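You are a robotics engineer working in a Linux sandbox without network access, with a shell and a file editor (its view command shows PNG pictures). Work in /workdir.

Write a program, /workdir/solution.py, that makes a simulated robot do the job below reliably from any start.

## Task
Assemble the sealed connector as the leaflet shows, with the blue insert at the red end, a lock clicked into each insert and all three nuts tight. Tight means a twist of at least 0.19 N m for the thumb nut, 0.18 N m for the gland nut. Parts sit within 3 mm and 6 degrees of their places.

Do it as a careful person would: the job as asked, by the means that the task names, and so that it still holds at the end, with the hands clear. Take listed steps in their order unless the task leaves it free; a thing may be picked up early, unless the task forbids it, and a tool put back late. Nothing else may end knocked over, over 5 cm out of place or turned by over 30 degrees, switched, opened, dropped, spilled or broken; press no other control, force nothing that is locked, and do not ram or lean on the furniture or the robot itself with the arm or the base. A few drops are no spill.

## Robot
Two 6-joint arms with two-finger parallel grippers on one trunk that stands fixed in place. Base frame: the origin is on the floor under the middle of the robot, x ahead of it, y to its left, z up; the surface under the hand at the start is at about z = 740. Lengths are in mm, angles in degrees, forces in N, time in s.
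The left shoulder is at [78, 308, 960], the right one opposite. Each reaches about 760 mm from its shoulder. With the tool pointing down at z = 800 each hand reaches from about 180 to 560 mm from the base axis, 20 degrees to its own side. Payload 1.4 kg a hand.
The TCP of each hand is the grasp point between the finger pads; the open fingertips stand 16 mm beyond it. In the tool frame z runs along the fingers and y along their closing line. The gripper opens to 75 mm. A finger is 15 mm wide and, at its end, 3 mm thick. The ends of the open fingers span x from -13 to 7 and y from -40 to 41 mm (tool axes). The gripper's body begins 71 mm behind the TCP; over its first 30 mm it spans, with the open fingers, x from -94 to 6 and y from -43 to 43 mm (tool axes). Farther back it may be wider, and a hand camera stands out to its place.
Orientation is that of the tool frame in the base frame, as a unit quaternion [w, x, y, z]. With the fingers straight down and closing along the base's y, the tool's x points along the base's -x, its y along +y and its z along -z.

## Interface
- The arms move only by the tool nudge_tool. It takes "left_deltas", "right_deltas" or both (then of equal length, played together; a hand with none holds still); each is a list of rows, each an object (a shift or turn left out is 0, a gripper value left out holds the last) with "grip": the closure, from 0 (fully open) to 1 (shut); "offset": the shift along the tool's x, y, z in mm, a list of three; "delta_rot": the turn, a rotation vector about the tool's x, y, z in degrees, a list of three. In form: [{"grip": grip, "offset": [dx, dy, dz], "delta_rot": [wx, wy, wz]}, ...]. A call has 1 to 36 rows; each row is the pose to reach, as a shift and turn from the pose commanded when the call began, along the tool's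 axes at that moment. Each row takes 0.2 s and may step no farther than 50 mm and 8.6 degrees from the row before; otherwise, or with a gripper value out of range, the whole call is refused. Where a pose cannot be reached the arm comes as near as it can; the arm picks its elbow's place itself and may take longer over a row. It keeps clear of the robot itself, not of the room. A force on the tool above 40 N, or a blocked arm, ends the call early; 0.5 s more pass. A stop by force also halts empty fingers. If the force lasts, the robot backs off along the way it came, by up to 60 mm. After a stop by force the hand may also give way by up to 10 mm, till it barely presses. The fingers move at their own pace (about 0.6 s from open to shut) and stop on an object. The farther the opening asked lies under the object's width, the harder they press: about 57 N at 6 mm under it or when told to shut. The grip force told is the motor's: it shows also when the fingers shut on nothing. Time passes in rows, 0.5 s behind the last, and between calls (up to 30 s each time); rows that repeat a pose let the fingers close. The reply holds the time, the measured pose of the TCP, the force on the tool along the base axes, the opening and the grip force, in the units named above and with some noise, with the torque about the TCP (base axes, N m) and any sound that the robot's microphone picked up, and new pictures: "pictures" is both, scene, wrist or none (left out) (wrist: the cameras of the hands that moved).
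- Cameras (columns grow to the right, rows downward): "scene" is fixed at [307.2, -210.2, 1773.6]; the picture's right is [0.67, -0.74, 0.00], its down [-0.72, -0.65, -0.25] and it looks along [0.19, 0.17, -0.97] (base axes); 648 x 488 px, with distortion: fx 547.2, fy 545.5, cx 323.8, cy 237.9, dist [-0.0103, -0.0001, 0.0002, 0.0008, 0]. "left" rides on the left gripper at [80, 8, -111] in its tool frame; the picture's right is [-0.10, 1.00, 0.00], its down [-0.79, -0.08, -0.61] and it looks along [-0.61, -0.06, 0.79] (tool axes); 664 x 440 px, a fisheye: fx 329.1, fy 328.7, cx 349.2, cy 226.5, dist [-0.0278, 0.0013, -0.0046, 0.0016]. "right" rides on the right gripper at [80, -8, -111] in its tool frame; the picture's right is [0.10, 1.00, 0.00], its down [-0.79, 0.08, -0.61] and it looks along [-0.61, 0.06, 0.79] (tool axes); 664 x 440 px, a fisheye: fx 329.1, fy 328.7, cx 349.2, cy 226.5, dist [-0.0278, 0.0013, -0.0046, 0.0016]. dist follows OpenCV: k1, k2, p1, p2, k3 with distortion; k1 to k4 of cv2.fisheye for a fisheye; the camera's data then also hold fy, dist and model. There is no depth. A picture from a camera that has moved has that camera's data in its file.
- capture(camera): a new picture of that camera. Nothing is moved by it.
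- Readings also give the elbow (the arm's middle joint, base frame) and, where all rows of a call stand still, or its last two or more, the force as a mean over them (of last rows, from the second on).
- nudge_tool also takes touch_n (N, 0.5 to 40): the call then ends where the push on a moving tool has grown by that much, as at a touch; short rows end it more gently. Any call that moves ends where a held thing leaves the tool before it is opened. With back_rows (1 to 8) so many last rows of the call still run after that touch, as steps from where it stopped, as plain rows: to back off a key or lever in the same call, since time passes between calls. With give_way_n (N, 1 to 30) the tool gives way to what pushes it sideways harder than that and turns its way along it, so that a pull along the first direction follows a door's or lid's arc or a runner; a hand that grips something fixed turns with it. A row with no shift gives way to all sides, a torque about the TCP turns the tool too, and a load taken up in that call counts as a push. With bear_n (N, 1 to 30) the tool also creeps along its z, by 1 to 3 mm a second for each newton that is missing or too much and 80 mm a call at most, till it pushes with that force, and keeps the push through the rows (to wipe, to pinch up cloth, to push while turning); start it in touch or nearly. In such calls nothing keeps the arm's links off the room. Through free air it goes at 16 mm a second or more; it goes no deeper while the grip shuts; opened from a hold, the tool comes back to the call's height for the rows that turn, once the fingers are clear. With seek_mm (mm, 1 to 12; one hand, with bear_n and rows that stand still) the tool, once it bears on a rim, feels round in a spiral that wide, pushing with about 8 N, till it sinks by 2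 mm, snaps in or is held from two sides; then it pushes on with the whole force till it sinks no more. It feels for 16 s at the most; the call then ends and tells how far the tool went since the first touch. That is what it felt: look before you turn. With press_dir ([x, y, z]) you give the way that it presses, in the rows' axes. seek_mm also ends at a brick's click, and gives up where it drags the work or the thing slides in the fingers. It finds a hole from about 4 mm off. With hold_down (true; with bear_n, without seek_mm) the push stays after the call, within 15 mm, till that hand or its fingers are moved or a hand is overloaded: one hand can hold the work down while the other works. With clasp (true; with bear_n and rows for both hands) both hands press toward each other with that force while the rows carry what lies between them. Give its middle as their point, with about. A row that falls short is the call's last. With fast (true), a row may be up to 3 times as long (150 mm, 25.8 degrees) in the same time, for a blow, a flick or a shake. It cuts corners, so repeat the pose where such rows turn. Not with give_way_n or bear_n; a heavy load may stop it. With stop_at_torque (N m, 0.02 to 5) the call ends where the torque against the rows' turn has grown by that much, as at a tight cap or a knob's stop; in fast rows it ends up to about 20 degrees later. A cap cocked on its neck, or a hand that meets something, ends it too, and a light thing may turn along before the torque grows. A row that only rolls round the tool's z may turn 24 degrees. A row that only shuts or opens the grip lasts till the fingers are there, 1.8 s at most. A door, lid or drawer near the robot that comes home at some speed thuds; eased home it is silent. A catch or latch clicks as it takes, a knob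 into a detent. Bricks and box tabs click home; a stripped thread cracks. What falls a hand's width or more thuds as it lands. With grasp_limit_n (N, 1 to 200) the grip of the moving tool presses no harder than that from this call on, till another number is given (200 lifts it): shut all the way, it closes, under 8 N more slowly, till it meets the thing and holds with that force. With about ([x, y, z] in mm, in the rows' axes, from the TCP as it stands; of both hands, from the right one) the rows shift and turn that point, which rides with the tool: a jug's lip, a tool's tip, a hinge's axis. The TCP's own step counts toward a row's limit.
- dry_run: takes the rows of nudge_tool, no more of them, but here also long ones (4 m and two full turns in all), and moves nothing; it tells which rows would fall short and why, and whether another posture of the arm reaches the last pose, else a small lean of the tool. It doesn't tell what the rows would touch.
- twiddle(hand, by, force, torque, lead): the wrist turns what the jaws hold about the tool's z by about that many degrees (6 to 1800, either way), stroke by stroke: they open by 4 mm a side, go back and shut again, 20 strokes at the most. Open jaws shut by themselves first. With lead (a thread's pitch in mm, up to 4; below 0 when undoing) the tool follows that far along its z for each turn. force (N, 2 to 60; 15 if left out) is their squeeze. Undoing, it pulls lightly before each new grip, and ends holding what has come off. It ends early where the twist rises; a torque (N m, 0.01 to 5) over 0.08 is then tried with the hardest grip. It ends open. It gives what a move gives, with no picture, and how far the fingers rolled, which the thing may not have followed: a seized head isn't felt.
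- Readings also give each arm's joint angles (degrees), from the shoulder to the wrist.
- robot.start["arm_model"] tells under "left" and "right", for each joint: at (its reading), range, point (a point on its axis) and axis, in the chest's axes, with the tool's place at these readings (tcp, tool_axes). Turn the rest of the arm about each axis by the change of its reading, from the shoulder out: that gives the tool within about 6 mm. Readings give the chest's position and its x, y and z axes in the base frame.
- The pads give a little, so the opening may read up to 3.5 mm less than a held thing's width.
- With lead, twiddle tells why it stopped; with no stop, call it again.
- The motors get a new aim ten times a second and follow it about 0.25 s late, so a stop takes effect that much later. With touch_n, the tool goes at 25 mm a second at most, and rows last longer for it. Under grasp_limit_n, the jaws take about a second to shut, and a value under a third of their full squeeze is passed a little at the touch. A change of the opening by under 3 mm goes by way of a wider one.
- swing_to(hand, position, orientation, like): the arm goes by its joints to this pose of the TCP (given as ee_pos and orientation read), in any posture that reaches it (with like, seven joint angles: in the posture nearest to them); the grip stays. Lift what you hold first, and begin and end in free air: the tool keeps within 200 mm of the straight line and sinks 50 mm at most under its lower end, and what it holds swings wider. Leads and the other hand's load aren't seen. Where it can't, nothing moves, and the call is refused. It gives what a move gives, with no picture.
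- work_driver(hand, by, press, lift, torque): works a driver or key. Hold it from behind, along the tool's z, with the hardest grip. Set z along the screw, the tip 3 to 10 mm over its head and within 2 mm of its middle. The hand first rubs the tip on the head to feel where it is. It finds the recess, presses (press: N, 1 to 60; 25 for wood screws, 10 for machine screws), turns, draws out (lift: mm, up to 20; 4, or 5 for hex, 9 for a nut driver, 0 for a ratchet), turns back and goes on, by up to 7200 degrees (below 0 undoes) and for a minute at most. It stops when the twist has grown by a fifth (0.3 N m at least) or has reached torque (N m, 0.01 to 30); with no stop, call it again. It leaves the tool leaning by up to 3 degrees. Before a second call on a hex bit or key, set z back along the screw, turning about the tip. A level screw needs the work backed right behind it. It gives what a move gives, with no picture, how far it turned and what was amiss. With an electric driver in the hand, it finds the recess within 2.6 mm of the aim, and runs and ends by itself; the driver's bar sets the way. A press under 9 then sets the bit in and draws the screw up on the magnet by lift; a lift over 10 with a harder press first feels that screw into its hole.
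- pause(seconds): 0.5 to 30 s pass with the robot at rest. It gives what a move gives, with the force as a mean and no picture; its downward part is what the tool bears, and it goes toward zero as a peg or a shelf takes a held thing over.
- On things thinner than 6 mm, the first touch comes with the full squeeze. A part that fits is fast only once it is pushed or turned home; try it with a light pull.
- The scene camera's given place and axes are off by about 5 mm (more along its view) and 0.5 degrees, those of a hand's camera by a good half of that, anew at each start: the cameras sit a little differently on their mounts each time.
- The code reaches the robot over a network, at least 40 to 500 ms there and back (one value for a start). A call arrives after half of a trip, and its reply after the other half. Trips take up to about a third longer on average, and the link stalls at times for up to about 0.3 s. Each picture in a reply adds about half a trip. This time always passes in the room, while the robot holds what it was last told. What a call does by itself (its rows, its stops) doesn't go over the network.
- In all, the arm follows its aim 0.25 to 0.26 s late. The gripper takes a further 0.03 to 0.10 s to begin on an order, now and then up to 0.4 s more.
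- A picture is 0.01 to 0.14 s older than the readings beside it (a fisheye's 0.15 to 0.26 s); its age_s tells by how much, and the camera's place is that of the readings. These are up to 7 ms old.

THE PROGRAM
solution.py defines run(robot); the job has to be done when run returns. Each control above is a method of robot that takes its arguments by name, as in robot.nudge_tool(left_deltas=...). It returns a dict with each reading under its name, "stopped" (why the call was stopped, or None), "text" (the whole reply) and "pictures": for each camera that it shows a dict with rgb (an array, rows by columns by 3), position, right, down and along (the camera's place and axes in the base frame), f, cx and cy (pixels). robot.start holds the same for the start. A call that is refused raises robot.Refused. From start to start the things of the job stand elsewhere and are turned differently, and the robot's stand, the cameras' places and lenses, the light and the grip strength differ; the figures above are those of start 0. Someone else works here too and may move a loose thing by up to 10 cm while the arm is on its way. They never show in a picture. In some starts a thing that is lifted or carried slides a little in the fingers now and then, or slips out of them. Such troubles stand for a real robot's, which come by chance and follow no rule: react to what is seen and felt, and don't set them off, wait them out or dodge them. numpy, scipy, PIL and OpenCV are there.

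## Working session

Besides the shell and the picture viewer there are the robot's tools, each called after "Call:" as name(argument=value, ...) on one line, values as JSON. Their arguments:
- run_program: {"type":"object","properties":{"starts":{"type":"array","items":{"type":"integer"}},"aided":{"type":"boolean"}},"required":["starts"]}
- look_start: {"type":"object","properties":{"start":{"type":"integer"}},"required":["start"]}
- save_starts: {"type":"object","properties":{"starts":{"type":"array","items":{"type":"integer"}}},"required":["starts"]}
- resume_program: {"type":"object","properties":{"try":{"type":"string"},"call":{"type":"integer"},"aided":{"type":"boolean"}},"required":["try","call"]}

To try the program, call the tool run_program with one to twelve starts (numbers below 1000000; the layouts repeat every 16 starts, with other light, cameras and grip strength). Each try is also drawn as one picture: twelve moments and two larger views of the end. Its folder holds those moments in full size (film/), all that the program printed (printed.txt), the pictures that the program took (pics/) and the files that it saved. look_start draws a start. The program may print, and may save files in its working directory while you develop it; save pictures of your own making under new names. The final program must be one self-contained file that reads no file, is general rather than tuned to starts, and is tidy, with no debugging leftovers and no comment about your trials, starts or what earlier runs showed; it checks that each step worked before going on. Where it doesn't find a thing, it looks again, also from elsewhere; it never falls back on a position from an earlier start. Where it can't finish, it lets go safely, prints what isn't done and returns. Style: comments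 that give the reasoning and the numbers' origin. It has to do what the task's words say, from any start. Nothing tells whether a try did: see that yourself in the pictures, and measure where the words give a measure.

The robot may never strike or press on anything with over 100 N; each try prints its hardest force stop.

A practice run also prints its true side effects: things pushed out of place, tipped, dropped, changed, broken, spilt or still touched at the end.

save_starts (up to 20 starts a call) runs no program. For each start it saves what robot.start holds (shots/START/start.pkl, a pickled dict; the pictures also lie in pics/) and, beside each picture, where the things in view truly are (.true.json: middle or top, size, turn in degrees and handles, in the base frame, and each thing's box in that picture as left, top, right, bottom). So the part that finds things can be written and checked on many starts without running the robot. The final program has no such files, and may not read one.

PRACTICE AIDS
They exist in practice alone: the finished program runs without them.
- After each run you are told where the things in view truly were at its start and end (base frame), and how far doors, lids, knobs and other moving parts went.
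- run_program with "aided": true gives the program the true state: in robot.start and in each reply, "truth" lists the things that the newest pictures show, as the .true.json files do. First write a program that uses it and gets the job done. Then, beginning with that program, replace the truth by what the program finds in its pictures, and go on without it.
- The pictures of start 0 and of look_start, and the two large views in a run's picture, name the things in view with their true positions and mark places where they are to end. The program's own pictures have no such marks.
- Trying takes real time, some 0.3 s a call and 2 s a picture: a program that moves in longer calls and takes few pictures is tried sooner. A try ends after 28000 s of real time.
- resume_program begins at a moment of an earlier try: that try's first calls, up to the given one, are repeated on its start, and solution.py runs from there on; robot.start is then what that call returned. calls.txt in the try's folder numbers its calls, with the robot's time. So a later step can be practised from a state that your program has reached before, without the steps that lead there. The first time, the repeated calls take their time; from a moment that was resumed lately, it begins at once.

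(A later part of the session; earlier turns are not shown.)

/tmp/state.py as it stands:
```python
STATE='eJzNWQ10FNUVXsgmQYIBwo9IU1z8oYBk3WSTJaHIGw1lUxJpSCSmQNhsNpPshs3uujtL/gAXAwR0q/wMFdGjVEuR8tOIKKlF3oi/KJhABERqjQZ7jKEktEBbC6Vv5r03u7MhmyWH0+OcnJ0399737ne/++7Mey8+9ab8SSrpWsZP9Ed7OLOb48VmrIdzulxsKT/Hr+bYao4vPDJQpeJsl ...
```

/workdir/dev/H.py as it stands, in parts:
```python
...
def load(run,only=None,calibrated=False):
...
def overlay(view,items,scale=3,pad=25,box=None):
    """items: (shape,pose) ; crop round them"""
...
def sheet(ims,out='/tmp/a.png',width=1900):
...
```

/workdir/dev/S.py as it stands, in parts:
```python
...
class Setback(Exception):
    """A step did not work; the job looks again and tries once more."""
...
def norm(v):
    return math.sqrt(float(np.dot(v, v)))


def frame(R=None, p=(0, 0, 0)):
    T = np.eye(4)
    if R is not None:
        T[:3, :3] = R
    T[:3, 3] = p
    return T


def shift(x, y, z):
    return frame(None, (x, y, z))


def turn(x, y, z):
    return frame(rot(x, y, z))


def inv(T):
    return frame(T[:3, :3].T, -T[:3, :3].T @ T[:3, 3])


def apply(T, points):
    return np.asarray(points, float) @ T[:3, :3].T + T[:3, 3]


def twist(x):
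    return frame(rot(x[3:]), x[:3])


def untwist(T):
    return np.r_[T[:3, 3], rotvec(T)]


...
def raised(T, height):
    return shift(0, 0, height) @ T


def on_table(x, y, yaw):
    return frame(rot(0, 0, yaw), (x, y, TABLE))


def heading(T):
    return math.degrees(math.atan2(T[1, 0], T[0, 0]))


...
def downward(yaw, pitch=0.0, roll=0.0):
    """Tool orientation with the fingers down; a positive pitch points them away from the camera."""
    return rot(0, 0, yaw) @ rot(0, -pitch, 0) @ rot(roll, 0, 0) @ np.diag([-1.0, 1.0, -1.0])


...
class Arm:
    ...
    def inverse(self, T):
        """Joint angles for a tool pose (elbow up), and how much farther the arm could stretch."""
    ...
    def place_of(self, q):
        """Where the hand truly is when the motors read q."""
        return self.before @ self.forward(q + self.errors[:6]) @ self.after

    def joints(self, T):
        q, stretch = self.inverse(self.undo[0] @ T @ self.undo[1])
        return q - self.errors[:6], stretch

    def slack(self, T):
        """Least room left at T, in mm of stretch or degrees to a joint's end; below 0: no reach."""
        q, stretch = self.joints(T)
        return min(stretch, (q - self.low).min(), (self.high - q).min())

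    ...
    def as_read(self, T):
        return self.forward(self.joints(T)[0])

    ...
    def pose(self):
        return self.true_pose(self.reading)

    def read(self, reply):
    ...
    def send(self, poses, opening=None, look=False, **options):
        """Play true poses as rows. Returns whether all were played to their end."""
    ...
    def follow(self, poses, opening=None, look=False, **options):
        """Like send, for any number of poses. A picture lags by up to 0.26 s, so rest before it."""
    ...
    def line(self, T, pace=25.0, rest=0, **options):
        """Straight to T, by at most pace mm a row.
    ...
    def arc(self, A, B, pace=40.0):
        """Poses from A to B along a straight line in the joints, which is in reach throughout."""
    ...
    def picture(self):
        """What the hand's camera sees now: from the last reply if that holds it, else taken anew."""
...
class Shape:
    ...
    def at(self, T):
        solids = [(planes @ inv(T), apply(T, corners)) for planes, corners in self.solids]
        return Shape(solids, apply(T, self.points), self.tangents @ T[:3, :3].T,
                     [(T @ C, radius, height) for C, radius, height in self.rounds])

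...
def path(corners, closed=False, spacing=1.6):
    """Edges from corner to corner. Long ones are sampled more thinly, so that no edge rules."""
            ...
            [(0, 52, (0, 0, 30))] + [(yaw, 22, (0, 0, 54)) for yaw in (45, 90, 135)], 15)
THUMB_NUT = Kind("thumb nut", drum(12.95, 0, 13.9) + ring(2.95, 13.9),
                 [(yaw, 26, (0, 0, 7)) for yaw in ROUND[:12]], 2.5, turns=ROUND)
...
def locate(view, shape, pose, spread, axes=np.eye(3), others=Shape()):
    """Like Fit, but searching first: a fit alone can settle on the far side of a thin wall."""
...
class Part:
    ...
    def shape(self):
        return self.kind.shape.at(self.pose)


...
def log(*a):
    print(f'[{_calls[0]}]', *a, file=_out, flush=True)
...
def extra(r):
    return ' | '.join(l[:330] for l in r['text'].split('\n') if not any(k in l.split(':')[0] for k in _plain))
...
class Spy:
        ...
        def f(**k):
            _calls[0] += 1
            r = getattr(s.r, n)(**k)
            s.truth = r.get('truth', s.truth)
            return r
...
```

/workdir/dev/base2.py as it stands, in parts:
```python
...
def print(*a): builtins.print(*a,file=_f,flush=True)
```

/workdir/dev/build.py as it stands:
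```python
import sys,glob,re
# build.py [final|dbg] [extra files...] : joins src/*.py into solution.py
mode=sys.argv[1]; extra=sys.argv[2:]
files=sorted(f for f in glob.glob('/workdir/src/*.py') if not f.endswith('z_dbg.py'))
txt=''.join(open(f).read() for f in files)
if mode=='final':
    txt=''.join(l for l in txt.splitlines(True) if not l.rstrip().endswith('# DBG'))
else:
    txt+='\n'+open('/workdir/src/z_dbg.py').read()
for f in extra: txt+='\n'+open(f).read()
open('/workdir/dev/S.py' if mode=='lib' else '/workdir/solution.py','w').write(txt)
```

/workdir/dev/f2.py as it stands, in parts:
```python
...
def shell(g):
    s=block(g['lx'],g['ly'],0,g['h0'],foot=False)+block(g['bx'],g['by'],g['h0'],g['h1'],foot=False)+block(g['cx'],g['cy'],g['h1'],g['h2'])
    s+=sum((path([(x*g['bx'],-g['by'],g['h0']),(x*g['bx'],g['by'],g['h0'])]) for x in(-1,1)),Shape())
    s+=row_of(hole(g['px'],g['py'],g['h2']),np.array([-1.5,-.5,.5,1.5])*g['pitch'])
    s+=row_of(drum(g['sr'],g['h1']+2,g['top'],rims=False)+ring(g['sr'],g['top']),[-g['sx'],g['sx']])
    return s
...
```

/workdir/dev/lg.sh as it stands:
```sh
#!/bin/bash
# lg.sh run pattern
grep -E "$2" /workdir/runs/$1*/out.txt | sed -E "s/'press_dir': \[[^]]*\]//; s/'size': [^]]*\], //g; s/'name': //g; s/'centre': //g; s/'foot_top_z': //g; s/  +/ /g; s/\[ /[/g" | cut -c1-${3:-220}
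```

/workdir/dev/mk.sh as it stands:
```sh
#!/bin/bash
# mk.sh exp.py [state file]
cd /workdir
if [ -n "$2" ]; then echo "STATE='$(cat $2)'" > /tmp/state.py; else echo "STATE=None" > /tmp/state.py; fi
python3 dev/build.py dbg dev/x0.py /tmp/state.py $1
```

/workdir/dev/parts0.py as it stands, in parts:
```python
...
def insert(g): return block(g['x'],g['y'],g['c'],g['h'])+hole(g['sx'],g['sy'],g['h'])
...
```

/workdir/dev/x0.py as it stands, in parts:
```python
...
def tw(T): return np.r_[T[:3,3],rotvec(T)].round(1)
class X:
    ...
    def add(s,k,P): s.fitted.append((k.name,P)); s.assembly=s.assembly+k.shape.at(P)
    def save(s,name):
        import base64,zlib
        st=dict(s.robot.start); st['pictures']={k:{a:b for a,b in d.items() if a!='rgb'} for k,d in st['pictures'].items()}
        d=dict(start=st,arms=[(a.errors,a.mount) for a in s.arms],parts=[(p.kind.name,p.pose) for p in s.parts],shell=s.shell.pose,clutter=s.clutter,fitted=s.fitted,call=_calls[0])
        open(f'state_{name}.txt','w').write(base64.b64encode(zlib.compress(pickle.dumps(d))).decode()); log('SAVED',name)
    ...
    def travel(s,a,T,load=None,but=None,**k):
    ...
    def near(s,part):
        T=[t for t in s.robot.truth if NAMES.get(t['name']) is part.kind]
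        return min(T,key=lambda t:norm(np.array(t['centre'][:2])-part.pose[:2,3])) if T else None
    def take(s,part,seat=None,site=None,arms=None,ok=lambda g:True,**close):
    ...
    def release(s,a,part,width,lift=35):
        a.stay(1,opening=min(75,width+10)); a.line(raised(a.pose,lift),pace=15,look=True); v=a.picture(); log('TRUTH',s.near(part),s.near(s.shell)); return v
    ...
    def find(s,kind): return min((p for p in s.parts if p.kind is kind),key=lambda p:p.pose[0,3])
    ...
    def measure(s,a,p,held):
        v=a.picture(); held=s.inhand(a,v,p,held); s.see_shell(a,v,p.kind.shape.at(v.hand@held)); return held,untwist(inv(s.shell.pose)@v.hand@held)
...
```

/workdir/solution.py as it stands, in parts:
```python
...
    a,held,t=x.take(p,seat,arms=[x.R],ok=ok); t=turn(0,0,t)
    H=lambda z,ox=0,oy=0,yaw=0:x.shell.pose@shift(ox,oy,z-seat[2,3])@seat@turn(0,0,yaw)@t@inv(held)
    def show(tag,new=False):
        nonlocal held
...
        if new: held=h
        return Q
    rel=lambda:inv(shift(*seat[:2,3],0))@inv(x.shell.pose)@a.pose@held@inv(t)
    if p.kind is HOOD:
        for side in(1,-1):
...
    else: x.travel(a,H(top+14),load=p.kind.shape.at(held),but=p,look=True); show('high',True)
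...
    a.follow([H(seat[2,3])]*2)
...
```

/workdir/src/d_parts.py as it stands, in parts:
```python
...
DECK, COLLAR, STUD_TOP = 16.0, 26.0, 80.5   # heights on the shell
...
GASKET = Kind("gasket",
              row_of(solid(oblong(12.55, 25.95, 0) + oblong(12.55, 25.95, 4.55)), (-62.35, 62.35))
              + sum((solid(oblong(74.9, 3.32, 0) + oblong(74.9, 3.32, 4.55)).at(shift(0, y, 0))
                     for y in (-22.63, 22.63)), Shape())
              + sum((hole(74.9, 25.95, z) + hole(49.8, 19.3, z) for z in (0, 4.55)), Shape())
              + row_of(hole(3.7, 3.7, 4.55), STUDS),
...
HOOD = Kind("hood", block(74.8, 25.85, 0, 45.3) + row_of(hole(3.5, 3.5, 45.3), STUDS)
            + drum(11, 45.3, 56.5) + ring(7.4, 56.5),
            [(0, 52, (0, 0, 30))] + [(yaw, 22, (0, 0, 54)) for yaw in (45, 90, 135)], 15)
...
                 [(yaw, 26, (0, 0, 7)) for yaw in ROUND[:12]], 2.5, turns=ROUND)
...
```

```bash
cd /workdir; dev/lg.sh 016 'TAKE|fit|ST|TRUTH|SAVED' 170
```

```text
[22] TAKE gasket right 3.1 0 52 0
[23] fit 0.92 277 [296.5 -7.4 748.8 -4.1 2.9 106.5] was [294. -8. 740. 0. 0. 107.] [0.06 0.1 0.28 0.26 0.56 0.08]
[30] ST high [3.3 2. 99. -0.1 -0.2 0. ] [0.7 -0.2 -0.8] [442.5 -72.2] 
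[33] ST (0, 0) [0.7 -0.2 82.8 0.3 0.4 0. ] [0. -0.3 -0.5] [442.7 -71.6] 
[38] ST [(78.2, 0.0), (73.9, 0.0), (71.4, -1.0), (67.8, 2.0), (67.2, 5.0)] [-0.6 -0. ]
[42] ST (1, 0) [-0.1 0.5 81.6 -0.2 -0.1 -0. ] [3.4 2.1 -1.9] [442.9 -72.6] 
[49] ST [(77.0, 1.0), (73.3, 1.0), (69.6, -0.0), (67.9, 2.0), (66.7, 3.0), (63.2, 3.0), (60.0, 3.0)] [-0.9 -0.4]
[53] ST (1.6, 0) [1.4 0. 84.3 0.7 4.6 0.1] [-3.1 -0.4 -0.4] [442.6 -72.3] 
[58] ST [(78.2, 0.0), (73.4, 1.0), (70.3, 0.0), (67.8, 2.0), (67.5, 9.0)] [1.4 0.3]
[62] ST (2.2, 0) [2.2 -0. 81.9 -0. 0.1 0. ] [-0.3 -0.3 1.5] [443.2 -72.3] 
[68] ST [(76.7, 1.0), (71.5, 1.0), (69.0, -0.0), (67.1, 6.0), (66.4, 9.0), (65.9, 12.0)] [2.3 -0.8]
[72] ST (-1, 0) [0. 0.1 82.9 0.7 -0.2 -0.1] [-0.7 0.2 -0.2] [442.7 -72.4] 
[79] ST [(76.4, 1.0), (72.2, 0.0), (69.4, 1.0), (66.3, 1.0), (63.2, -0.0), (60.9, 0.0), (56.1, 1.0)] [-0.3 0.2]
[83] ST (-1.6, 0) [-2. -0. 82.1 -0.2 -0.1 -0.1] [-0.2 0.1 0.4] [443.2 -73.1] 
[84] ST [(80.7, 9.0)] [-2.4 -0.4]
[88] ST (-2.2, 0) [-1. 1. 83. 0.4 0.2 -0.1] [-0.7 -0.5 1.5] [443.4 -72.8] 
[89] ST [(80.5, 7.0)] [-1.7 0.5]
[93] ST (0, 1.2) [-1. 1.2 80.7 -0.1 -0.5 0.3] [2.4 0.7 0.2] [443.2 -72.9] 
[100] ST [(76.5, -1.0), (73.7, 0.0), (70.5, -0.0), (66.6, -1.0), (63.2, 0.0), (61.0, 1.0), (56.6, 0.0)] [-0.3 1.3]
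[104] ST (0, 1.8) [-0.1 2. 82.1 0.4 0.4 -0. ] [0.1 -0.2 0.8] [443.8 -73.7] 
[105] ST [(80.1, 7.0)] [-0.7 1.8]
[109] ST (0, -1.2) [1.6 -1.1 83.4 0.5 0.1 -0.4] [-0.7 -1.1 0.2] [443.5 -72.9] 
[114] ST [(78.2, 0.0), (74.6, -0.0), (71.8, -1.0), (68.7, -1.0), (67.1, 4.0)] [0.3 0.2]
[118] ST (0, -1.8) [-0. -2.3 82. 0. 0.1 0. ] [1.6 0. 0.8] [442.9 -72.9] 
[119] ST [(80.8, 10.0)] [-0.3 -2.3]
```

```bash
cd /workdir; sed -i 's/THUMB_NUT = Kind("thumb nut", drum(12.95, 0, 13.9) + ring(2.95, 13.9),/THUMB_NUT = Kind("thumb nut", drum(7, 0, 4, rims=False) + drum(12.95, 4, 13.9) + ring(2.95, 13.9),/' src/d_parts.py
cat >> dev/x0.py <<'EOF'
def settle(a,T,times=2,**k):
    q=a.joints(T)[0]; back=np.array([1,-1,-1,1,1.2,1.5])
    for i in range(times):
        a.aim=a.reading; B=a.place_of(q+back)
        a.follow(a.arc(a.pose,B,15)+[B,a.place_of(q+back/2),T,T],**(k if i==times-1 else {}))
def wiggle(a,T,k,turns=2):
    out=a.pose[:3,3]-a.base; out[2]=0; out/=norm(out); tang=np.cross([0,0,1],out); rows=[]
    for i in range(8*turns):
        u=turns*k+(i+1)/8; c=T[:3,3]
        rows.append(shift(*(c+out*(.6+.4*u)*math.cos(math.tau*u)+tang*(1+1.*u)*math.sin(math.tau*u)))@turn(0,0,min(2,.6*u)*math.sin(math.tau*u*1.5))@shift(*-c)@T)
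    return rows+[T]*2
def ease(a,H,rel,z,end,step=3):
    """H(z): hand pose; returns reached z"""
    k=0
    while True:
        now=rel()[2,3]
        if now<z+2.3 or a.force[2]<2:
            if z<=end: return now
            to=max(end,z-(step if z>58 or z<end+12 else 12)); a.follow([H((z+to)/2),H(to),H(to)]); z=to; k=0; log('ST down',z,tw(rel()),a.force.round(1),extra(a.reply))
        elif now<end+4.5: return now
        else:
            if k==4: raise Setback('stuck')
            z=now-3; a.follow(wiggle(a,H(z),k)); k+=1; log('ST wiggle',k,tw(rel()),a.force.round(1))
EOF
cat > dev/x7.py <<'EOF'
def lower(x,p,seat,top,ok=lambda g:abs(g.pitch)<=15):
    a,held,t=x.take(p,seat,arms=[x.R],ok=ok); t=turn(0,0,t)
    H=lambda z,ox=0,oy=0,yaw=0:x.shell.pose@shift(ox,oy,z-seat[2,3])@seat@turn(0,0,yaw)@t@inv(held)
    def show(tag,new=False):
        nonlocal held
        h,e=x.measure(a,p,held); Q=inv(shift(*seat[:2,3],0))@twist(e)@inv(t); log('ST',tag,tw(Q),a.force.round(1),tw(x.shell.pose),extra(a.reply))
        if new: held=h
        return Q
    rel=lambda:inv(shift(*seat[:2,3],0))@inv(x.shell.pose)@a.pose@held@inv(t)
    if p.kind is HOOD:
        for side in(1,-1):
            x.travel(a,H(top+20,0,side*65),load=p.kind.shape.at(held),but=p,look=True); show('side',True)
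        x.travel(a,H(top+20),load=p.kind.shape.at(held),but=p)
    else: x.travel(a,H(top+14),load=p.kind.shape.at(held),but=p,look=True); show('high',True)
    settle(a,H(top+4),look=True); log('ST settled',tw(rel())); show('above',p.kind is not HOOD) if p.kind is not HOOD else 0
    settle(a,H(top+4),1); log('ST settled',tw(rel()))
    ease(a,H,rel,top+4,seat[2,3]-2)
    a.follow([H(seat[2,3])]*2)
    x.release(a,p,a.opening,90 if p.kind is GASKET else 50); x.parts.remove(p); x.add(p.kind,seat); x.save(p.kind.name)
def run(robot):
    x=X(robot,STATE)
    lower(x,x.find(GASKET),shift(0,0,DECK),STUD_TOP)
    lower(x,x.find(HOOD),shift(0,0,DECK+4.55),STUD_TOP,ok=lambda g:abs(g.pitch)<=30 and g.width>40)
EOF
dev/mk.sh dev/x7.py runs/007_start7/state_shell.txt
```

```text
(no output)
```

Call:
resume_program(try="007_start7", call=22, aided=true)

```text
start 7: the program ran to its end; ended at 166 s after 61 calls; force stops 0; side effects: none; picture: runs/017_start7/film.png
truly, at the start (base frame, mm): connector shell middle [480.0, -15.0, 780.0], turned -90.0 degrees; blue contact insert middle [559.0, 34.0, 758.0], turned -78.0 degrees; white contact insert middle [531.0, 121.0, 758.0], turned 69.0 degrees; green contact insert middle [554.0, 172.0, 758.0], turned 38.0 degrees; yellow contact insert middle [368.0, 108.0, 758.0], turned -13.0 degrees; gasket middle [294.0, -8.0, 749.0], turned 107.0 degrees; connector hood middle [553.0, -192.0, 768.0], turned -168.0 degrees; insert lock middle [290.0, 124.0, 750.0], turned 140.0 degrees; insert lock middle [440.0, 128.0, 750.0], turned 110.0 degrees; insert lock middle [440.0, 222.0, 757.0], turned 3.0 degrees; insert lock middle [630.0, 175.0, 750.0], turned -122.0 degrees; thumb nut middle [381.0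, -155.0, 747.0], turned -85.0 degrees; thumb nut middle [305.0, -144.0, 747.0], turned -140.0 degrees; gland nut middle [291.0, -241.0, 749.0], turned 149.0 degrees; gasket rest middle [353.0, -15.0, 746.0], turned -90.0 degrees; clothes peg middle [350.0, 430.0, 745.0], turned -10.0 degrees
truly, at the end (base frame, mm): connector shell middle [443.0, -77.0, 780.0], turned -70.0 degrees; blue contact insert middle [559.0, 34.0, 758.0], turned -78.0 degrees; white contact insert middle [531.0, 121.0, 758.0], turned 69.0 degrees; green contact insert middle [554.0, 172.0, 758.0], turned 38.0 degrees; yellow contact insert middle [368.0, 108.0, 758.0], turned -13.0 degrees; gasket middle [443.0, -78.0, 758.0], turned -70.0 degrees; connector hood middle [442.0, -77.0, 789.0], turned -70.0 degrees; insert lock middle [290.0, 124.0, 750.0], turned 140.0 degrees; insert lock middle [440.0, 128.0, 750.0], turned 110.0 degrees; insert lock middle [440.0, 222.0, 757.0], turned 3.0 degrees; insert lock middle [630.0, 175.0, 750.0], turned -122.0 degrees; thumb nut middle [381.0, -155.0, 747.0], turned -85.0 degrees; thumb nut middle [305.0, -144.0, 747.0], turned -140.0 degrees; gland nut middle [291.0, -241.0, 749.0], turned 149.0 degrees; gasket rest middle [353.0, -15.0, 746.0], turned -90.0 degrees; clothes peg middle [350.0, 430.0, 745.0], turned -10.0 degrees
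```

```bash
cd /workdir; dev/lg.sh 017 'TAKE|fit|ST|TRUTH|SAVED|shell 0' 150
```

```text
[22] TAKE gasket right 3.1 0 52 0
[23] fit 0.89 280 [296.4 -7.1 749.2 -4.5 3.1 106.7] was [294. -8. 740. 0. 0. 107.] [0.06 0.1 0.29 0.26 0.56 0.08]
[30] shell 0.88 398 [443.4 -73.2 740. 0.1 -0.1 -70. ] [0.09 0.13 0.44 0.23 0.23 0.09]
[30] ST high [2.8 2.9 99.5 -0.1 -0. 0.1] [0.2 0.5 -1.3] [443.4 -73.2 740. 0.1 -0.1 -70. ] 
[32] ST settled [0.4 0.4 83.7 -0.1 0.2 0.1]
[32] shell 0.87 387 [443.8 -73.2 740.2 0.2 -0.2 -70.3] [0.1 0.13 0.45 0.23 0.32 0.08]
[32] ST above [0.3 0.1 83.5 -0.1 0.3 0.4] [-0.8 -0.2 -0.1] [443.8 -73.2 740.2 0.2 -0.2 -70.3] 
[33] ST settled [-0.2 -1.2 84.4 -0.1 -0.2 -0.1]
[34] ST down 81.5 [0.3 -1. 81.5 -0.1 -0.2 -0.2] [-0.4 -0.3 -0.2] 
[35] ST down 78.5 [-0.1 -0. 78.7 -0.1 -0.2 -0.2] [-0.5 -1.1 0. ] 
[36] ST down 75.5 [-0.2 -0.3 76. -0.1 -0.2 -0.1] [-0.2 -0.4 0.4] 
[37] ST down 72.5 [-0.3 -0.2 73. 0.1 -0.3 -0.1] [-0.6 -0.4 0.3] 
[38] ST down 69.5 [-0.1 -0.2 69.2 -0.1 -0.2 -0.1] [-0.7 0.1 0.4] 
[39] ST down 66.5 [-0.3 -0.2 66.6 0.2 -0.2 -0.1] [0.7 0.7 2.9] 
[40] ST down 63.5 [-0.4 -0.2 66.1 0. -0.2 -0.1] [-1.4 0.8 4.1] 
[41] ST wiggle 1 [-0.6 -0. 63.5 -0.1 0.3 -0. ] [-0.5 -0.1 0. ]
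[42] ST down 60.07765487204661 [-0.7 -0.3 60.5 -0. 0.3 -0. ] [0.2 0.8 -1.4] 
[43] ST down 57.07765487204661 [0. -0.4 57.1 -0. 0.3 -0. ] [-0.7 0.8 1.4] 
[44] ST down 45.07765487204661 [-1. -0.4 45.8 -0. 0.3 0.1] [0. 0. 0.2] 
[45] ST down 33.07765487204661 [-0.2 -0.4 34. -0. 0.3 -0. ] [0.7 -0.3 0.5] 
[46] ST down 21.077654872046608 [-0.4 -0.7 21.6 0. 0.2 -0. ] [0.9 1.1 0.9] 
[47] ST down 18.077654872046608 [-0.6 -0.7 17.9 -0. 0.3 -0. ] [-1. -0.8 0.2] 
[48] ST down 15.077654872046608 [-0.8 -0.7 16.8 -0.1 0.3 -0. ] [-0.1 0. 2.6] 
[49] ST down 14.0 [-0.9 -0.9 16.6 -0.1 0.3 0.1] [0. 0.3 5.6] 
[52] TRUTH {'gasket', [443.0, -78.0, 758.0], 'yaw': -70.0, 'tilt': 0, [756.0, 761.0]} {'connector shell', [443.0, -77.0, 780.0], 'yaw': -70.0, 'tilt':
[52] SAVED gasket
[52] TAKE hood right 2.4 15 52 0
[53] fit 0.9 252 [553.9 -190.8 740.4 -0.3 -0.2 -167.8] was [553. -192. 740. -0. -0. -168.] [0.12 0.06 0.17 0.3 0.14 0.08]
[59] shell 0.83 307 [437. -79.4 736.6 -1.7 1. -70. ] [0.23 0.1 0.45 0.17 0.22 0.11]
[59] ST side [-1.2 66.7 107.3 2.3 -0. -0.3] [2.3 0.7 -1.6] [437. -79.4 736.6 -1.7 1. -70. ] 
[60] shell 0.89 429 [444.3 -75.6 740.1 -0.3 0.2 -70.1] [0.08 0.25 0.45 0.19 0.16 0.09]
[60] ST side [2.1 -65.3 99.8 -1.1 -0.4 0.6] [-1.7 -0.2 -2.5] [444.3 -75.6 740.1 -0.3 0.2 -70.1] 
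[63] ST settled [0. -0.4 84.1 -0.2 -0.1 -0.1]
[64] ST settled [0.2 -0.6 85.1 -0.2 -0.1 0.2]
[65] ST down 81.5 [0.3 -0. 81.9 -0.3 -0.2 0.1] [-0.6 0.6 -1. ] 
[66] ST down 78.5 [0.7 -0.4 77.3 -0. -0. 0.1] [0.9 0.3 -2.8] 
[67] ST down 75.5 [0.7 0. 75.4 0.1 0. 0.1] [-0.7 -0.4 -2.1] 
[68] ST down 72.5 [0.4 0.1 72.9 0.1 0.1 0.2] [-0.4 0.3 -2.2] 
[69] ST down 69.5 [0.6 0.3 70.4 0.1 0.1 0.2] [0.2 -0.1 -2.1] 
[70] ST down 66.5 [0.2 0.2 68.1 0.1 0.1 0.2] [0.8 -0.4 1.7] 
[71] ST down 63.5 [0.5 0.2 67.5 0.1 0. 0.1] [0.6 1.7 8.4] 
[72] ST wiggle 1 [-0.4 0.7 67.8 -0.1 0.1 0. ] [1.5 0.1 4.5]
[73] ST wiggle 2 [-0.7 -0.6 63.3 -0.3 0.4 0.2] [1. 1.1 -2.7]
[74] ST down 61.803089440654276 [-0.4 -0.3 60.9 -0.3 0.4 0.2] [1.5 0.9 -1.9] 
[75] ST down 58.803089440654276 [-0.6 -0.2 59.1 -0.1 0.3 0.2] [-0.3 0.4 -1.1] 
[76] ST down 55.803089440654276 [-0.6 -0.2 56.6 -0.1 0.3 0.2] [-1.1 -0.4 -2.2] 
[77] ST down 43.803089440654276 [-0.6 0.1 44.6 -0.1 0.3 0.2] [0. 0.2 -2. ] 
[78] ST down 31.803089440654276 [-1. -0.3 32.4 -0.1 0.5 0.3] [-0.4 -0.6 -1.5] 
[79] ST down 19.803089440654276 [-0.8 -0. 22.4 -0.2 0.4 0.2] [0.1 0.9 1.7] 
[80] ST down 18.55 [-0.5 0.1 22.1 -0.1 0.3 0.2] [-0.2 -0.4 2.1] 
[83] TRUTH {'connector hood', [442.0, -77.0, 789.0], 'yaw': -70.0, 'tilt': 0, [761.0, 818.0]} {'connector shell', [443.0, -77.0, 780.0], 'yaw': -70.0,
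[83] SAVED hood
```

```bash
cd /workdir; python3 - <<'EOF'
import sys; sys.path.insert(0,'/workdir/dev')
from H import *
r,arms,V=load('017_start7',calibrated=True)
a=arms['right']; print(a.errors.round(2))
ims=[]
for i,v in enumerate(V):
    T={t['name']:t for t in v.truth}
    print(i,v.call,a.inverse(v.reading)[0].round(1),round(a.inverse(v.reading)[1],1),v.hand[:3,3].round(1),T.get('connector hood',{}).get('centre'),T.get('connector hood',{}).get('foot_top_z'))
sheet([overlay(V[i],[],scale=1.1,box=(80,0,620,330)) for i in(7,8)])
EOF
cat > dev/x9.py <<'EOF'
def nut(x,p,seat,top):
    a,held,t=x.take(p,seat,arms=[x.R],ok=lambda g:g.pitch==0)
    H=lambda z,ox=0,oy=0:x.shell.pose@shift(ox,oy,z-seat[2,3])@seat@yaw@inv(held)
    best=[]
    for q in range(0,360,10):
        yaw=turn(0,0,q); best.append((abs(a.joints(H(top))[0][5]+60)+1000*(a.slack(H(top+20))<3),q))
    yaw=turn(0,0,min(best)[1]); log('ST yaw',min(best))
    def show(tag,new=False):
        nonlocal held
        h,e=x.measure(a,p,held); Q=inv(shift(*seat[:2,3],0))@twist(e)@inv(yaw); log('ST',tag,tw(Q),a.force.round(1),tw(x.shell.pose),extra(a.reply))
        if new: held=h
    rel=lambda:inv(shift(*seat[:2,3],0))@inv(x.shell.pose)@a.pose@held@inv(yaw)
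    x.travel(a,H(top+20),load=p.kind.shape.at(held),but=p,look=True); show('high',True)
    settle(a,H(top+4),look=True); show('above',True); settle(a,H(top+4),1)
    for z in(top+1,top-2,top-5,top-8):
        a.follow([H(z+1.5),H(z),H(z)]); log('ST down',z,tw(rel()),a.force.round(1),extra(a.reply))
        if a.force[2]>5: break
    show('on')
    for i in range(3):
        a.read(x.robot.twiddle(hand='right',by=720,force=15,torque=.05,lead=1.0)); a.aim=a.reading
        log('ST tw',tw(rel()),a.force.round(1),a.opening,extra(a.reply)); show('after'); log('TRUTH',x.near(Part(p.kind,x.shell.pose@seat)),x.near(x.shell))
def run(robot):
    x=X(robot,STATE)
    nut(x,x.find(THUMB_NUT),shift(64,0,65.85),STUD_TOP)
EOF
dev/mk.sh dev/x9.py "runs/017_start7/state_connector hood.txt" 2>&1 | head -3; ls runs/017_start7
```

```text
[ 0.04 -0.29 -0.26 -1.11 -0.94 -1.08 -4.57 -0.64 -2.32  0.32 -0.29  0.01 -0.02 -0.   -0.  ]
0 23 [ 58.3  40.7  90.6  49.8  90.9 -47.8] 111.8 [288.1  13.  803.8] [553.0, -192.0, 768.0] [740.0, 797.0]
1 28 [ 59.6  45.8  85.9  53.1  94.6 -46. ] 98.8 [289.6  13.3 790.9] [553.0, -192.0, 768.0] [740.0, 797.0]
2 30 [21.5 42.6 75.2 63.2 90.1 92.6] 72.4 [453.4 -93.2 854.7] [553.0, -192.0, 768.0] [740.0, 797.0]
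3 32 [21.8 43.  78.2 59.8 90.  92.8] 79.5 [450.3 -91.8 838.8] [553.0, -192.0, 768.0] [740.0, 797.0]
4 52 [21.9 41.6 76.1 63.5 89.9 93.2] 74.4 [448.8 -91.2 858.5] [553.0, -192.0, 768.0] [740.0, 797.0]
5 53 [12.4 56.1 55.8 54.6 91.1  1.9] 34.3 [ 552.1 -191.3  829.2] [553.0, -192.0, 768.0] [740.0, 797.0]
6 58 [12.3 57.7 58.2 51.5 90.9  1. ] 38.2 [ 549.7 -193.   805.4] [550.0, -194.0, 793.0] [763.0, 822.0]
7 59 [ 28.7  65.8  24.8  88.4  76.4 -79.9] 2.4 [502.8 -55.8 881. ] [504.0, -54.0, 871.0] [842.0, 901.0]
8 60 [ 31.1  28.5  90.6  61.3  76.3 -78.3] 111.7 [ 385.7 -101.   879.8] [383.0, -100.0, 868.0] [838.0, 898.0]
9 83 [ 29.6  44.   72.4  63.2  75.7 -79.3] 66.2 [446.  -76.2 849.3] [442.0, -77.0, 789.0] [761.0, 818.0]
cat: runs/017_start7/state_connector: No such file or directory
cat: hood.txt: No such file or directory
calls.txt
film
film.png
out.txt
pics
printed.txt
solution.py
start.pkl
state_gasket.txt
state_hood.txt
views.pkl
```

View /tmp/a.png

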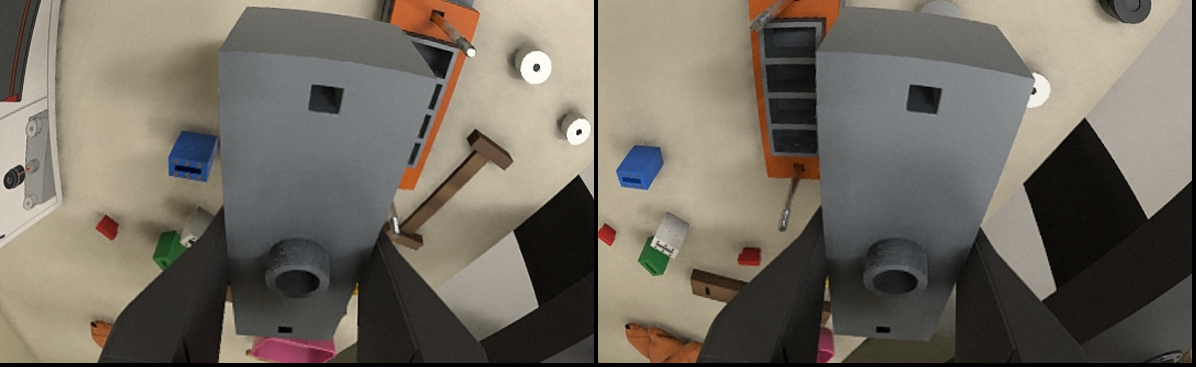

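```bash
cd /workdir; dev/mk.sh dev/x9.py runs/017_start7/state_hood.txt
```

```text
(no output)
```

Call:
resume_program(try="017_start7", call=83, aided=true)

```text
start 7: the program ran to its end; ended at 328 s after 20 calls; force stops 0; side effects: none; picture: runs/018_start7/film.png
truly, at the start (base frame, mm): connector shell middle [480.0, -15.0, 780.0], turned -90.0 degrees; blue contact insert middle [559.0, 34.0, 758.0], turned -78.0 degrees; white contact insert middle [531.0, 121.0, 758.0], turned 69.0 degrees; green contact insert middle [554.0, 172.0, 758.0], turned 38.0 degrees; yellow contact insert middle [368.0, 108.0, 758.0], turned -13.0 degrees; gasket middle [294.0, -8.0, 749.0], turned 107.0 degrees; connector hood middle [553.0, -192.0, 768.0], turned -168.0 degrees; insert lock middle [290.0, 124.0, 750.0], turned 140.0 degrees; insert lock middle [440.0, 128.0, 750.0], turned 110.0 degrees; insert lock middle [440.0, 222.0, 757.0], turned 3.0 degrees; insert lock middle [630.0, 175.0, 750.0], turned -122.0 degrees; thumb nut middle [381.0, -155.0, 747.0], turned -85.0 degrees; thumb nut middle [305.0, -144.0, 747.0], turned -140.0 degrees; gland nut middle [291.0, -241.0, 749.0], turned 149.0 degrees; gasket rest middle [353.0, -15.0, 746.0], turned -90.0 degrees; clothes peg middle [350.0, 430.0, 745.0], turned -10.0 degrees
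truly, at the end (base frame, mm): connector shell middle [440.0, -81.0, 780.0], turned -73.0 degrees; blue contact insert middle [559.0, 34.0, 758.0], turned -78.0 degrees; white contact insert middle [531.0, 121.0, 758.0], turned 69.0 degrees; green contact insert middle [554.0, 172.0, 758.0], turned 38.0 degrees; yellow contact insert middle [368.0, 108.0, 758.0], turned -13.0 degrees; gasket middle [440.0, -81.0, 758.0], turned -73.0 degrees; connector hood middle [440.0, -81.0, 789.0], turned -72.0 degrees; insert lock middle [290.0, 124.0, 750.0], turned 140.0 degrees; insert lock middle [440.0, 128.0, 750.0], turned 110.0 degrees; insert lock middle [440.0, 222.0, 757.0], turned 3.0 degrees; insert lock middle [630.0, 175.0, 750.0], turned -122.0 degrees; thumb nut middle [381.0, -155.0, 747.0], turned -85.0 degrees; thumb nut middle [458.0, -142.0, 817.0], turned 26.0 degrees; gland nut middle [291.0, -241.0, 749.0], turned 149.0 degrees; gasket rest middle [353.0, -15.0, 746.0], turned -90.0 degrees; clothes peg middle [350.0, 430.0, 745.0], turned -10.0 degrees
```

```bash
cd /workdir; dev/lg.sh 018 'TAKE|fit|ST|TRUTH|SAVED|inhand|shell 0' 450
```

```text
[83] TAKE thumb nut right 2.4 0 26 0
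[84] fit 0.87 91 [305.6 -144.4 739.2 -0.1 -0.1 -140. ] was [305. -144. 740. -0. -0. -140.] [0.33 0.33 0.9 0.47 0.47 3. ]
[89] inhand 0.93 58 shift [-0.12 -0.69 -0.45] [-0.1 0.6 0. ] y -0.05 [0.51 0.15 0.71 0.8 0.86 1. ]
[89] ST yaw (np.float64(1.8980979121895771), 340)
[90] inhand 0.9 58 shift [0.27 -0.08 -0.41] [-0.1 0.1 0. ] y -0.13 [0.51 0.16 0.71 0.8 0.86 1. ]
[90] shell 0.83 319 [444.9 -78.7 742.1 0. -0.2 -70.1] [0.11 0.16 0.45 0.15 0.18 0.11]
[90] ST high [-1.9 3.5 99.9 -0.7 -0.1 -0.2] [-0.7 -0.6 0.2] [444.9 -78.7 742.1 0. -0.2 -70.1] 
[92] inhand 0.88 57 shift [-0.06 -0.03 0.12] [0. 0.1 -0. ] y -0.17 [0.53 0.17 0.74 0.81 0.87 1. ]
[92] shell 0.84 295 [445.3 -78.3 741.4 0.1 -0.2 -70.2] [0.12 0.16 0.38 0.16 0.18 0.12]
[92] ST above [1. -0.4 85.1 -0.3 0.1 0.2] [-0.2 0.2 -0. ] [445.3 -78.3 741.4 0.1 -0.2 -70.2] 
[94] ST down 81.5 [-1.1 -0.8 81.7 -0.1 -0.2 -0.2] [0.1 -0.2 -0.9] 
[95] ST down 78.5 [-0.5 -1. 80. -0.2 -0.2 -0.2] [-0.9 0.3 3.8] 
[96] ST down 75.5 [-0.6 -1.3 79.6 -0. -0.3 -0.2] [0.5 1.6 9.3] 
[97] inhand 0.95 58 shift [0.01 0.07 -0.02] [-0. 0. 0.] y -0.1 [0.51 0.16 0.71 0.8 0.86 1. ]
[97] shell 0.81 295 [444.6 -78.5 741.3 0. 0. -70.2] [0.12 0.15 0.35 0.16 0.18 0.13]
[97] ST on [-0.8 -0.9 80. 0.1 -0.5 -0.2] [0.5 1.6 9.3] [444.6 -78.5 741.3 0. 0. -70.2] 
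[98] ST tw [-2.9 0.7 72.7 0.6 -0.3 10.8] [0.9 0.6 0.3] 39.6 fingers rolled: 48.0 | strokes: 2 | stopped: the twist at the wrist rose to the torque asked for
[99] inhand 0.87 91 shift [1.49 -0.62 0.35] [-0.5 0.4 0. ] y -0.79 [0.4 0.1 0.56 0.69 0.81 1. ]
[99] shell 0.84 328 [445.1 -77.5 741.9 0.1 -0.2 -70.4] [0.12 0.12 0.23 0.15 0.2 0.13]
[99] ST after [-0.3 0.7 71.5 -0.1 -0.3 11. ] [0.9 0.6 0.3] [445.1 -77.5 741.9 0.1 -0.2 -70.4] fingers rolled: 48.0 | strokes: 2 | stopped: the twist at the wrist rose to the torque asked for
[99] TRUTH {'thumb nut', [464.0, -137.0, 820.0], 'yaw': -139.0, 'tilt': 0, [813.0, 827.0]} {'connector shell', [443.0, -77.0, 780.0], 'yaw': -70.0, 'tilt': 0, [740.0, 821.0]}
[100] ST tw [-3.9 -3.6 64.3 -0.3 1.5 -167.6] [0.7 0.4 -0.4] 58.8 fingers rolled: 720.0 | strokes: 5
[101] inhand 0.82 91 shift [-1.76 0.46 -4.67] [0.3 0.3 -0. ] y 0.3 [0.4 0.11 0.53 0.72 0.81 1. ]
[101] shell 0.78 144 [441.9 -76. 741.6 0.1 0.3 -72.2] [0.17 0.17 0.3 0.26 0.32 0.13]
[101] ST after [-0.2 0.8 69.7 -0.2 1.4 -165.8] [0.7 0.4 -0.4] [441.9 -76. 741.6 0.1 0.3 -72.2] fingers rolled: 720.0 | strokes: 5
[101] TRUTH {'thumb nut', [461.0, -141.0, 818.0], 'yaw': -145.0, 'tilt': 0, [811.0, 825.0]} {'connector shell', [441.0, -80.0, 780.0], 'yaw': -72.0, 'tilt': 0, [740.0, 821.0]}
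[102] ST tw [3.6 -2.8 64.4 0.6 -0.4 6.9] [1.1 0.7 0.2] 75.2 fingers rolled: 188.0 | strokes: 4 | stopped: the twist at the wrist rose to the torque asked for
[103] inhand 0.81 91 shift [-0.08 -1.12 -5.08] [-0.3 0. 0. ] y -1.28 [0.41 0.11 0.54 0.68 0.78 1. ]
[103] shell 0.81 360 [441.6 -81.5 742.2 -0.8 0.5 -72.3] [0.11 0.11 0.2 0.14 0.18 0.11]
[103] ST after [-0.8 -0.7 68.4 1.1 0. 7. ] [1.1 0.7 0.2] [441.6 -81.5 742.2 -0.8 0.5 -72.3] fingers rolled: 188.0 | strokes: 4 | stopped: the twist at the wrist rose to the torque asked for
[103] TRUTH {'thumb nut', [458.0, -142.0, 817.0], 'yaw': 26.0, 'tilt': 0, [810.0, 824.0]} {'connector shell', [440.0, -81.0, 780.0], 'yaw': -73.0, 'tilt': 0, [740.0, 821.0]}
```

```bash
cd /workdir; tail -8 runs/018_start7/calls.txt | tr '\n' ';'; cat > dev/x10.py <<'EOF'
def screw(x,a,kind,seat,z,grip_z,force,tight=True):
    N=lambda S,z:S@shift(seat[0,3],seat[1,3],z)
    G=lambda q:turn(0,0,q)@shift(0,0,grip_z+16)@frame(downward(0))
    q0=min(range(0,360,2),key=lambda q:abs(a.joints(N(x.shell.pose,z)@G(q))[0][5]+80))
    qs=[q0,q0-84,q0-168]; W=kind.size[0]+14
    log('ST rolls',[(a.joints(N(x.shell.pose,z)@G(q))[0].round(),round(a.slack(N(x.shell.pose,z)@G(q)))) for q in qs])
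    def see():
        nonlocal z
        v=a.picture(); f=locate(v,x.assembly,x.shell.pose,[4,4,3,.7,.7,2],others=kind.shape.at(N(x.shell.pose,z))); x.shell.pose=f.pose
        g=locate(v,kind.shape,N(f.pose,z),[.3,.3,2,.2,.2,.1],axes=f.pose[:3,:3]); e=apply(inv(N(f.pose,0)),g.pose[:3,3]); z=e[2]
        t=x.near(Part(kind,g.pose)); log('ST see',round(f.score,2),f.seen,tw(f.pose),round(g.score,2),e.round(1),t and (t['yaw'],t['foot_top_z'][0]),x.near(x.shell) and (x.near(x.shell)['centre'][:2],x.near(x.shell)['yaw'])); return f.pose
    a.line(raised(a.pose,25),opening=W); S=[]
    for q in qs[::-1]:
        a.aim=a.reading; a.follow(a.arc(a.pose,N(x.shell.pose,z+14)@G(q)),opening=W,look=True); S.insert(0,see())
    D=[untwist(inv(N(S[0],z))@N(s,z)) for s in S]; C=np.polyfit([0,.5,1],D,2); log('ST D',np.round(D,1).tolist())
    H=lambda u,dz:N(x.shell.pose,z)@twist(np.polyval(C,u) if 0 else C[0]*u*u+C[1]*u+C[2])@shift(0,0,dz)@G(q0-168*u)
    tq=lambda:a.reply['right_ft_torque'][2]
    a.line(H(0,0),pace=7); over=4
    for stroke in range(16):
        a.line(H(0,0),opening=W); a.follow([H(0,0)],opening=0); a.follow([H(0,-over/2),H(0,-over),H(0,-over)])
        for i in range(3):
            if a.force[2]>force-3: break
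            over+=(force-a.force[2])/3; a.follow([H(0,-over)]*2)
        f0,t0=a.force.round(1),tq()
        whole=a.send([H(u,-over-.47*u) for u in np.linspace(0,1,22)[1:]],stop_at_torque=.15)
        u=(q0-heading(inv(N(x.shell.pose,z))@a.pose@inv(G(0))))%360/168
        log('ST stroke',stroke,round(over,1),f0,t0,'->',a.force.round(1),tq(),round(u,2),a.opening,extra(a.reply))
        if not whole:
            if not tight: return
            for i in range(14):
                if i==0: a.aim=a.as_read(H(u,0)); 
                u+=4/168; a.follow([H(u,-over)]*2); log('ST tight',round(u*168),round((q0-heading(inv(N(x.shell.pose,z))@a.pose@inv(G(0))))%360,1),a.force.round(1),tq(),extra(a.reply))
                if abs(tq())>.55: break
            u=(q0-heading(inv(N(x.shell.pose,z))@a.pose@inv(G(0))))%360/168
        a.follow([H(u,0)]*2); a.follow([H(u,0)],opening=W)
        a.send([H(w,0) for w in np.linspace(u,0,12)[1:]]+[H(0,0)],fast=True,look=True); see()
        if not whole and z<seat[2,3]+1: return
def run(robot):
    x=X(robot,STATE); x.shell.pose=on_table(441,-81,-73)
    screw(x,x.R,THUMB_NUT,shift(64,0,65.85),70,3.5,15)
EOF
dev/mk.sh dev/x10.py runs/017_start7/state_hood.txt
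```

```text
96 191.6 s nudge_tool;97 191.9 s capture;98 207.5 s twiddle;99 207.8 s capture;100 261.6 s twiddle;101 262.1 s capture;102 327.4 s twiddle;103 327.7 s capture;
```

Call:
resume_program(try="018_start7", call=103, aided=true)

```text
start 7: the program crashed; ended at 596 s after 146 calls; force stops 0; side effects: none; picture: runs/019_start7/film.png
truly, at the start (base frame, mm): connector shell middle [480.0, -15.0, 780.0], turned -90.0 degrees; blue contact insert middle [559.0, 34.0, 758.0], turned -78.0 degrees; white contact insert middle [531.0, 121.0, 758.0], turned 69.0 degrees; green contact insert middle [554.0, 172.0, 758.0], turned 38.0 degrees; yellow contact insert middle [368.0, 108.0, 758.0], turned -13.0 degrees; gasket middle [294.0, -8.0, 749.0], turned 107.0 degrees; connector hood middle [553.0, -192.0, 768.0], turned -168.0 degrees; insert lock middle [290.0, 124.0, 750.0], turned 140.0 degrees; insert lock middle [440.0, 128.0, 750.0], turned 110.0 degrees; insert lock middle [440.0, 222.0, 757.0], turned 3.0 degrees; insert lock middle [630.0, 175.0, 750.0], turned -122.0 degrees; thumb nut middle [381.0, -155.0, 747.0], turned -85.0 degrees; thumb nut middle [305.0, -144.0, 747.0], turned -140.0 degrees; gland nut middle [291.0, -241.0, 749.0], turned 149.0 degrees; gasket rest middle [353.0, -15.0, 746.0], turned -90.0 degrees; clothes peg middle [350.0, 430.0, 745.0], turned -10.0 degrees
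truly, at the end (base frame, mm): connector shell middle [546.0, -168.0, 780.0], turned -123.0 degrees; blue contact insert middle [559.0, 34.0, 758.0], turned -78.0 degrees; white contact insert middle [531.0, 121.0, 758.0], turned 69.0 degrees; green contact insert middle [554.0, 172.0, 758.0], turned 38.0 degrees; yellow contact insert middle [368.0, 108.0, 758.0], turned -13.0 degrees; gasket middle [545.0, -169.0, 758.0], turned -123.0 degrees; connector hood middle [546.0, -168.0, 789.0], turned -123.0 degrees; insert lock middle [290.0, 124.0, 750.0], turned 140.0 degrees; insert lock middle [440.0, 128.0, 750.0], turned 110.0 degrees; insert lock middle [440.0, 222.0, 757.0], turned 3.0 degrees; insert lock middle [630.0, 175.0, 750.0], turned -122.0 degrees; thumb nut middle [381.0, -155.0, 747.0], turned -85.0 degrees; thumb nut middle [510.0, -221.0, 814.0], turned 177.0 degrees; gland nut middle [291.0, -241.0, 749.0], turned 149.0 degrees; gasket rest middle [353.0, -15.0, 746.0], turned -90.0 degrees; clothes peg middle [350.0, 430.0, 745.0], turned -10.0 degrees
Traceback (most recent call last):
  File "solution.py", line 1089, in run
    screw(x,x.R,THUMB_NUT,shift(64,0,65.85),70,3.5,15)
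    ~~~~~^^^^^^^^^^^^^^^^^^^^^^^^^^^^^^^^^^^^^^^^^^^^^
  File "solution.py", line 1081, in screw
    u+=4/168; a.follow([H(u,-over)]*2); log('ST tight',round(u*168),round((q0-heading(inv(N(x.shell.pose,z))@a.pose@inv(G(0))))%360,1),a.force.round(1),tq(),extra(a.reply))
              ~~~~~~~~^^^^^^^^^^^^^^^^
  File "solution.py", line 218, in follow
    return self.send(poses, opening, look, **options)
           ~~~~~~~~~^^^^^^^^^^^^^^^^^^^^^^^^^^^^^^^^^
  File "solution.py", line 205, in send
    self.read(self.robot.nudge_tool(**{self.side + "_deltas": rows}, **options))
              ~~~~~~~~~~~~~~~~~~~~~^^^^^^^^^^^^^^^^^^^^^^^^^^^^^^^^^^^^^^^^^^^^
  File "solution.py", line 848, in f
    r = getattr(s.r, n)(**k)
Refused: row 1 steps farther than a row can; nothing moved
```

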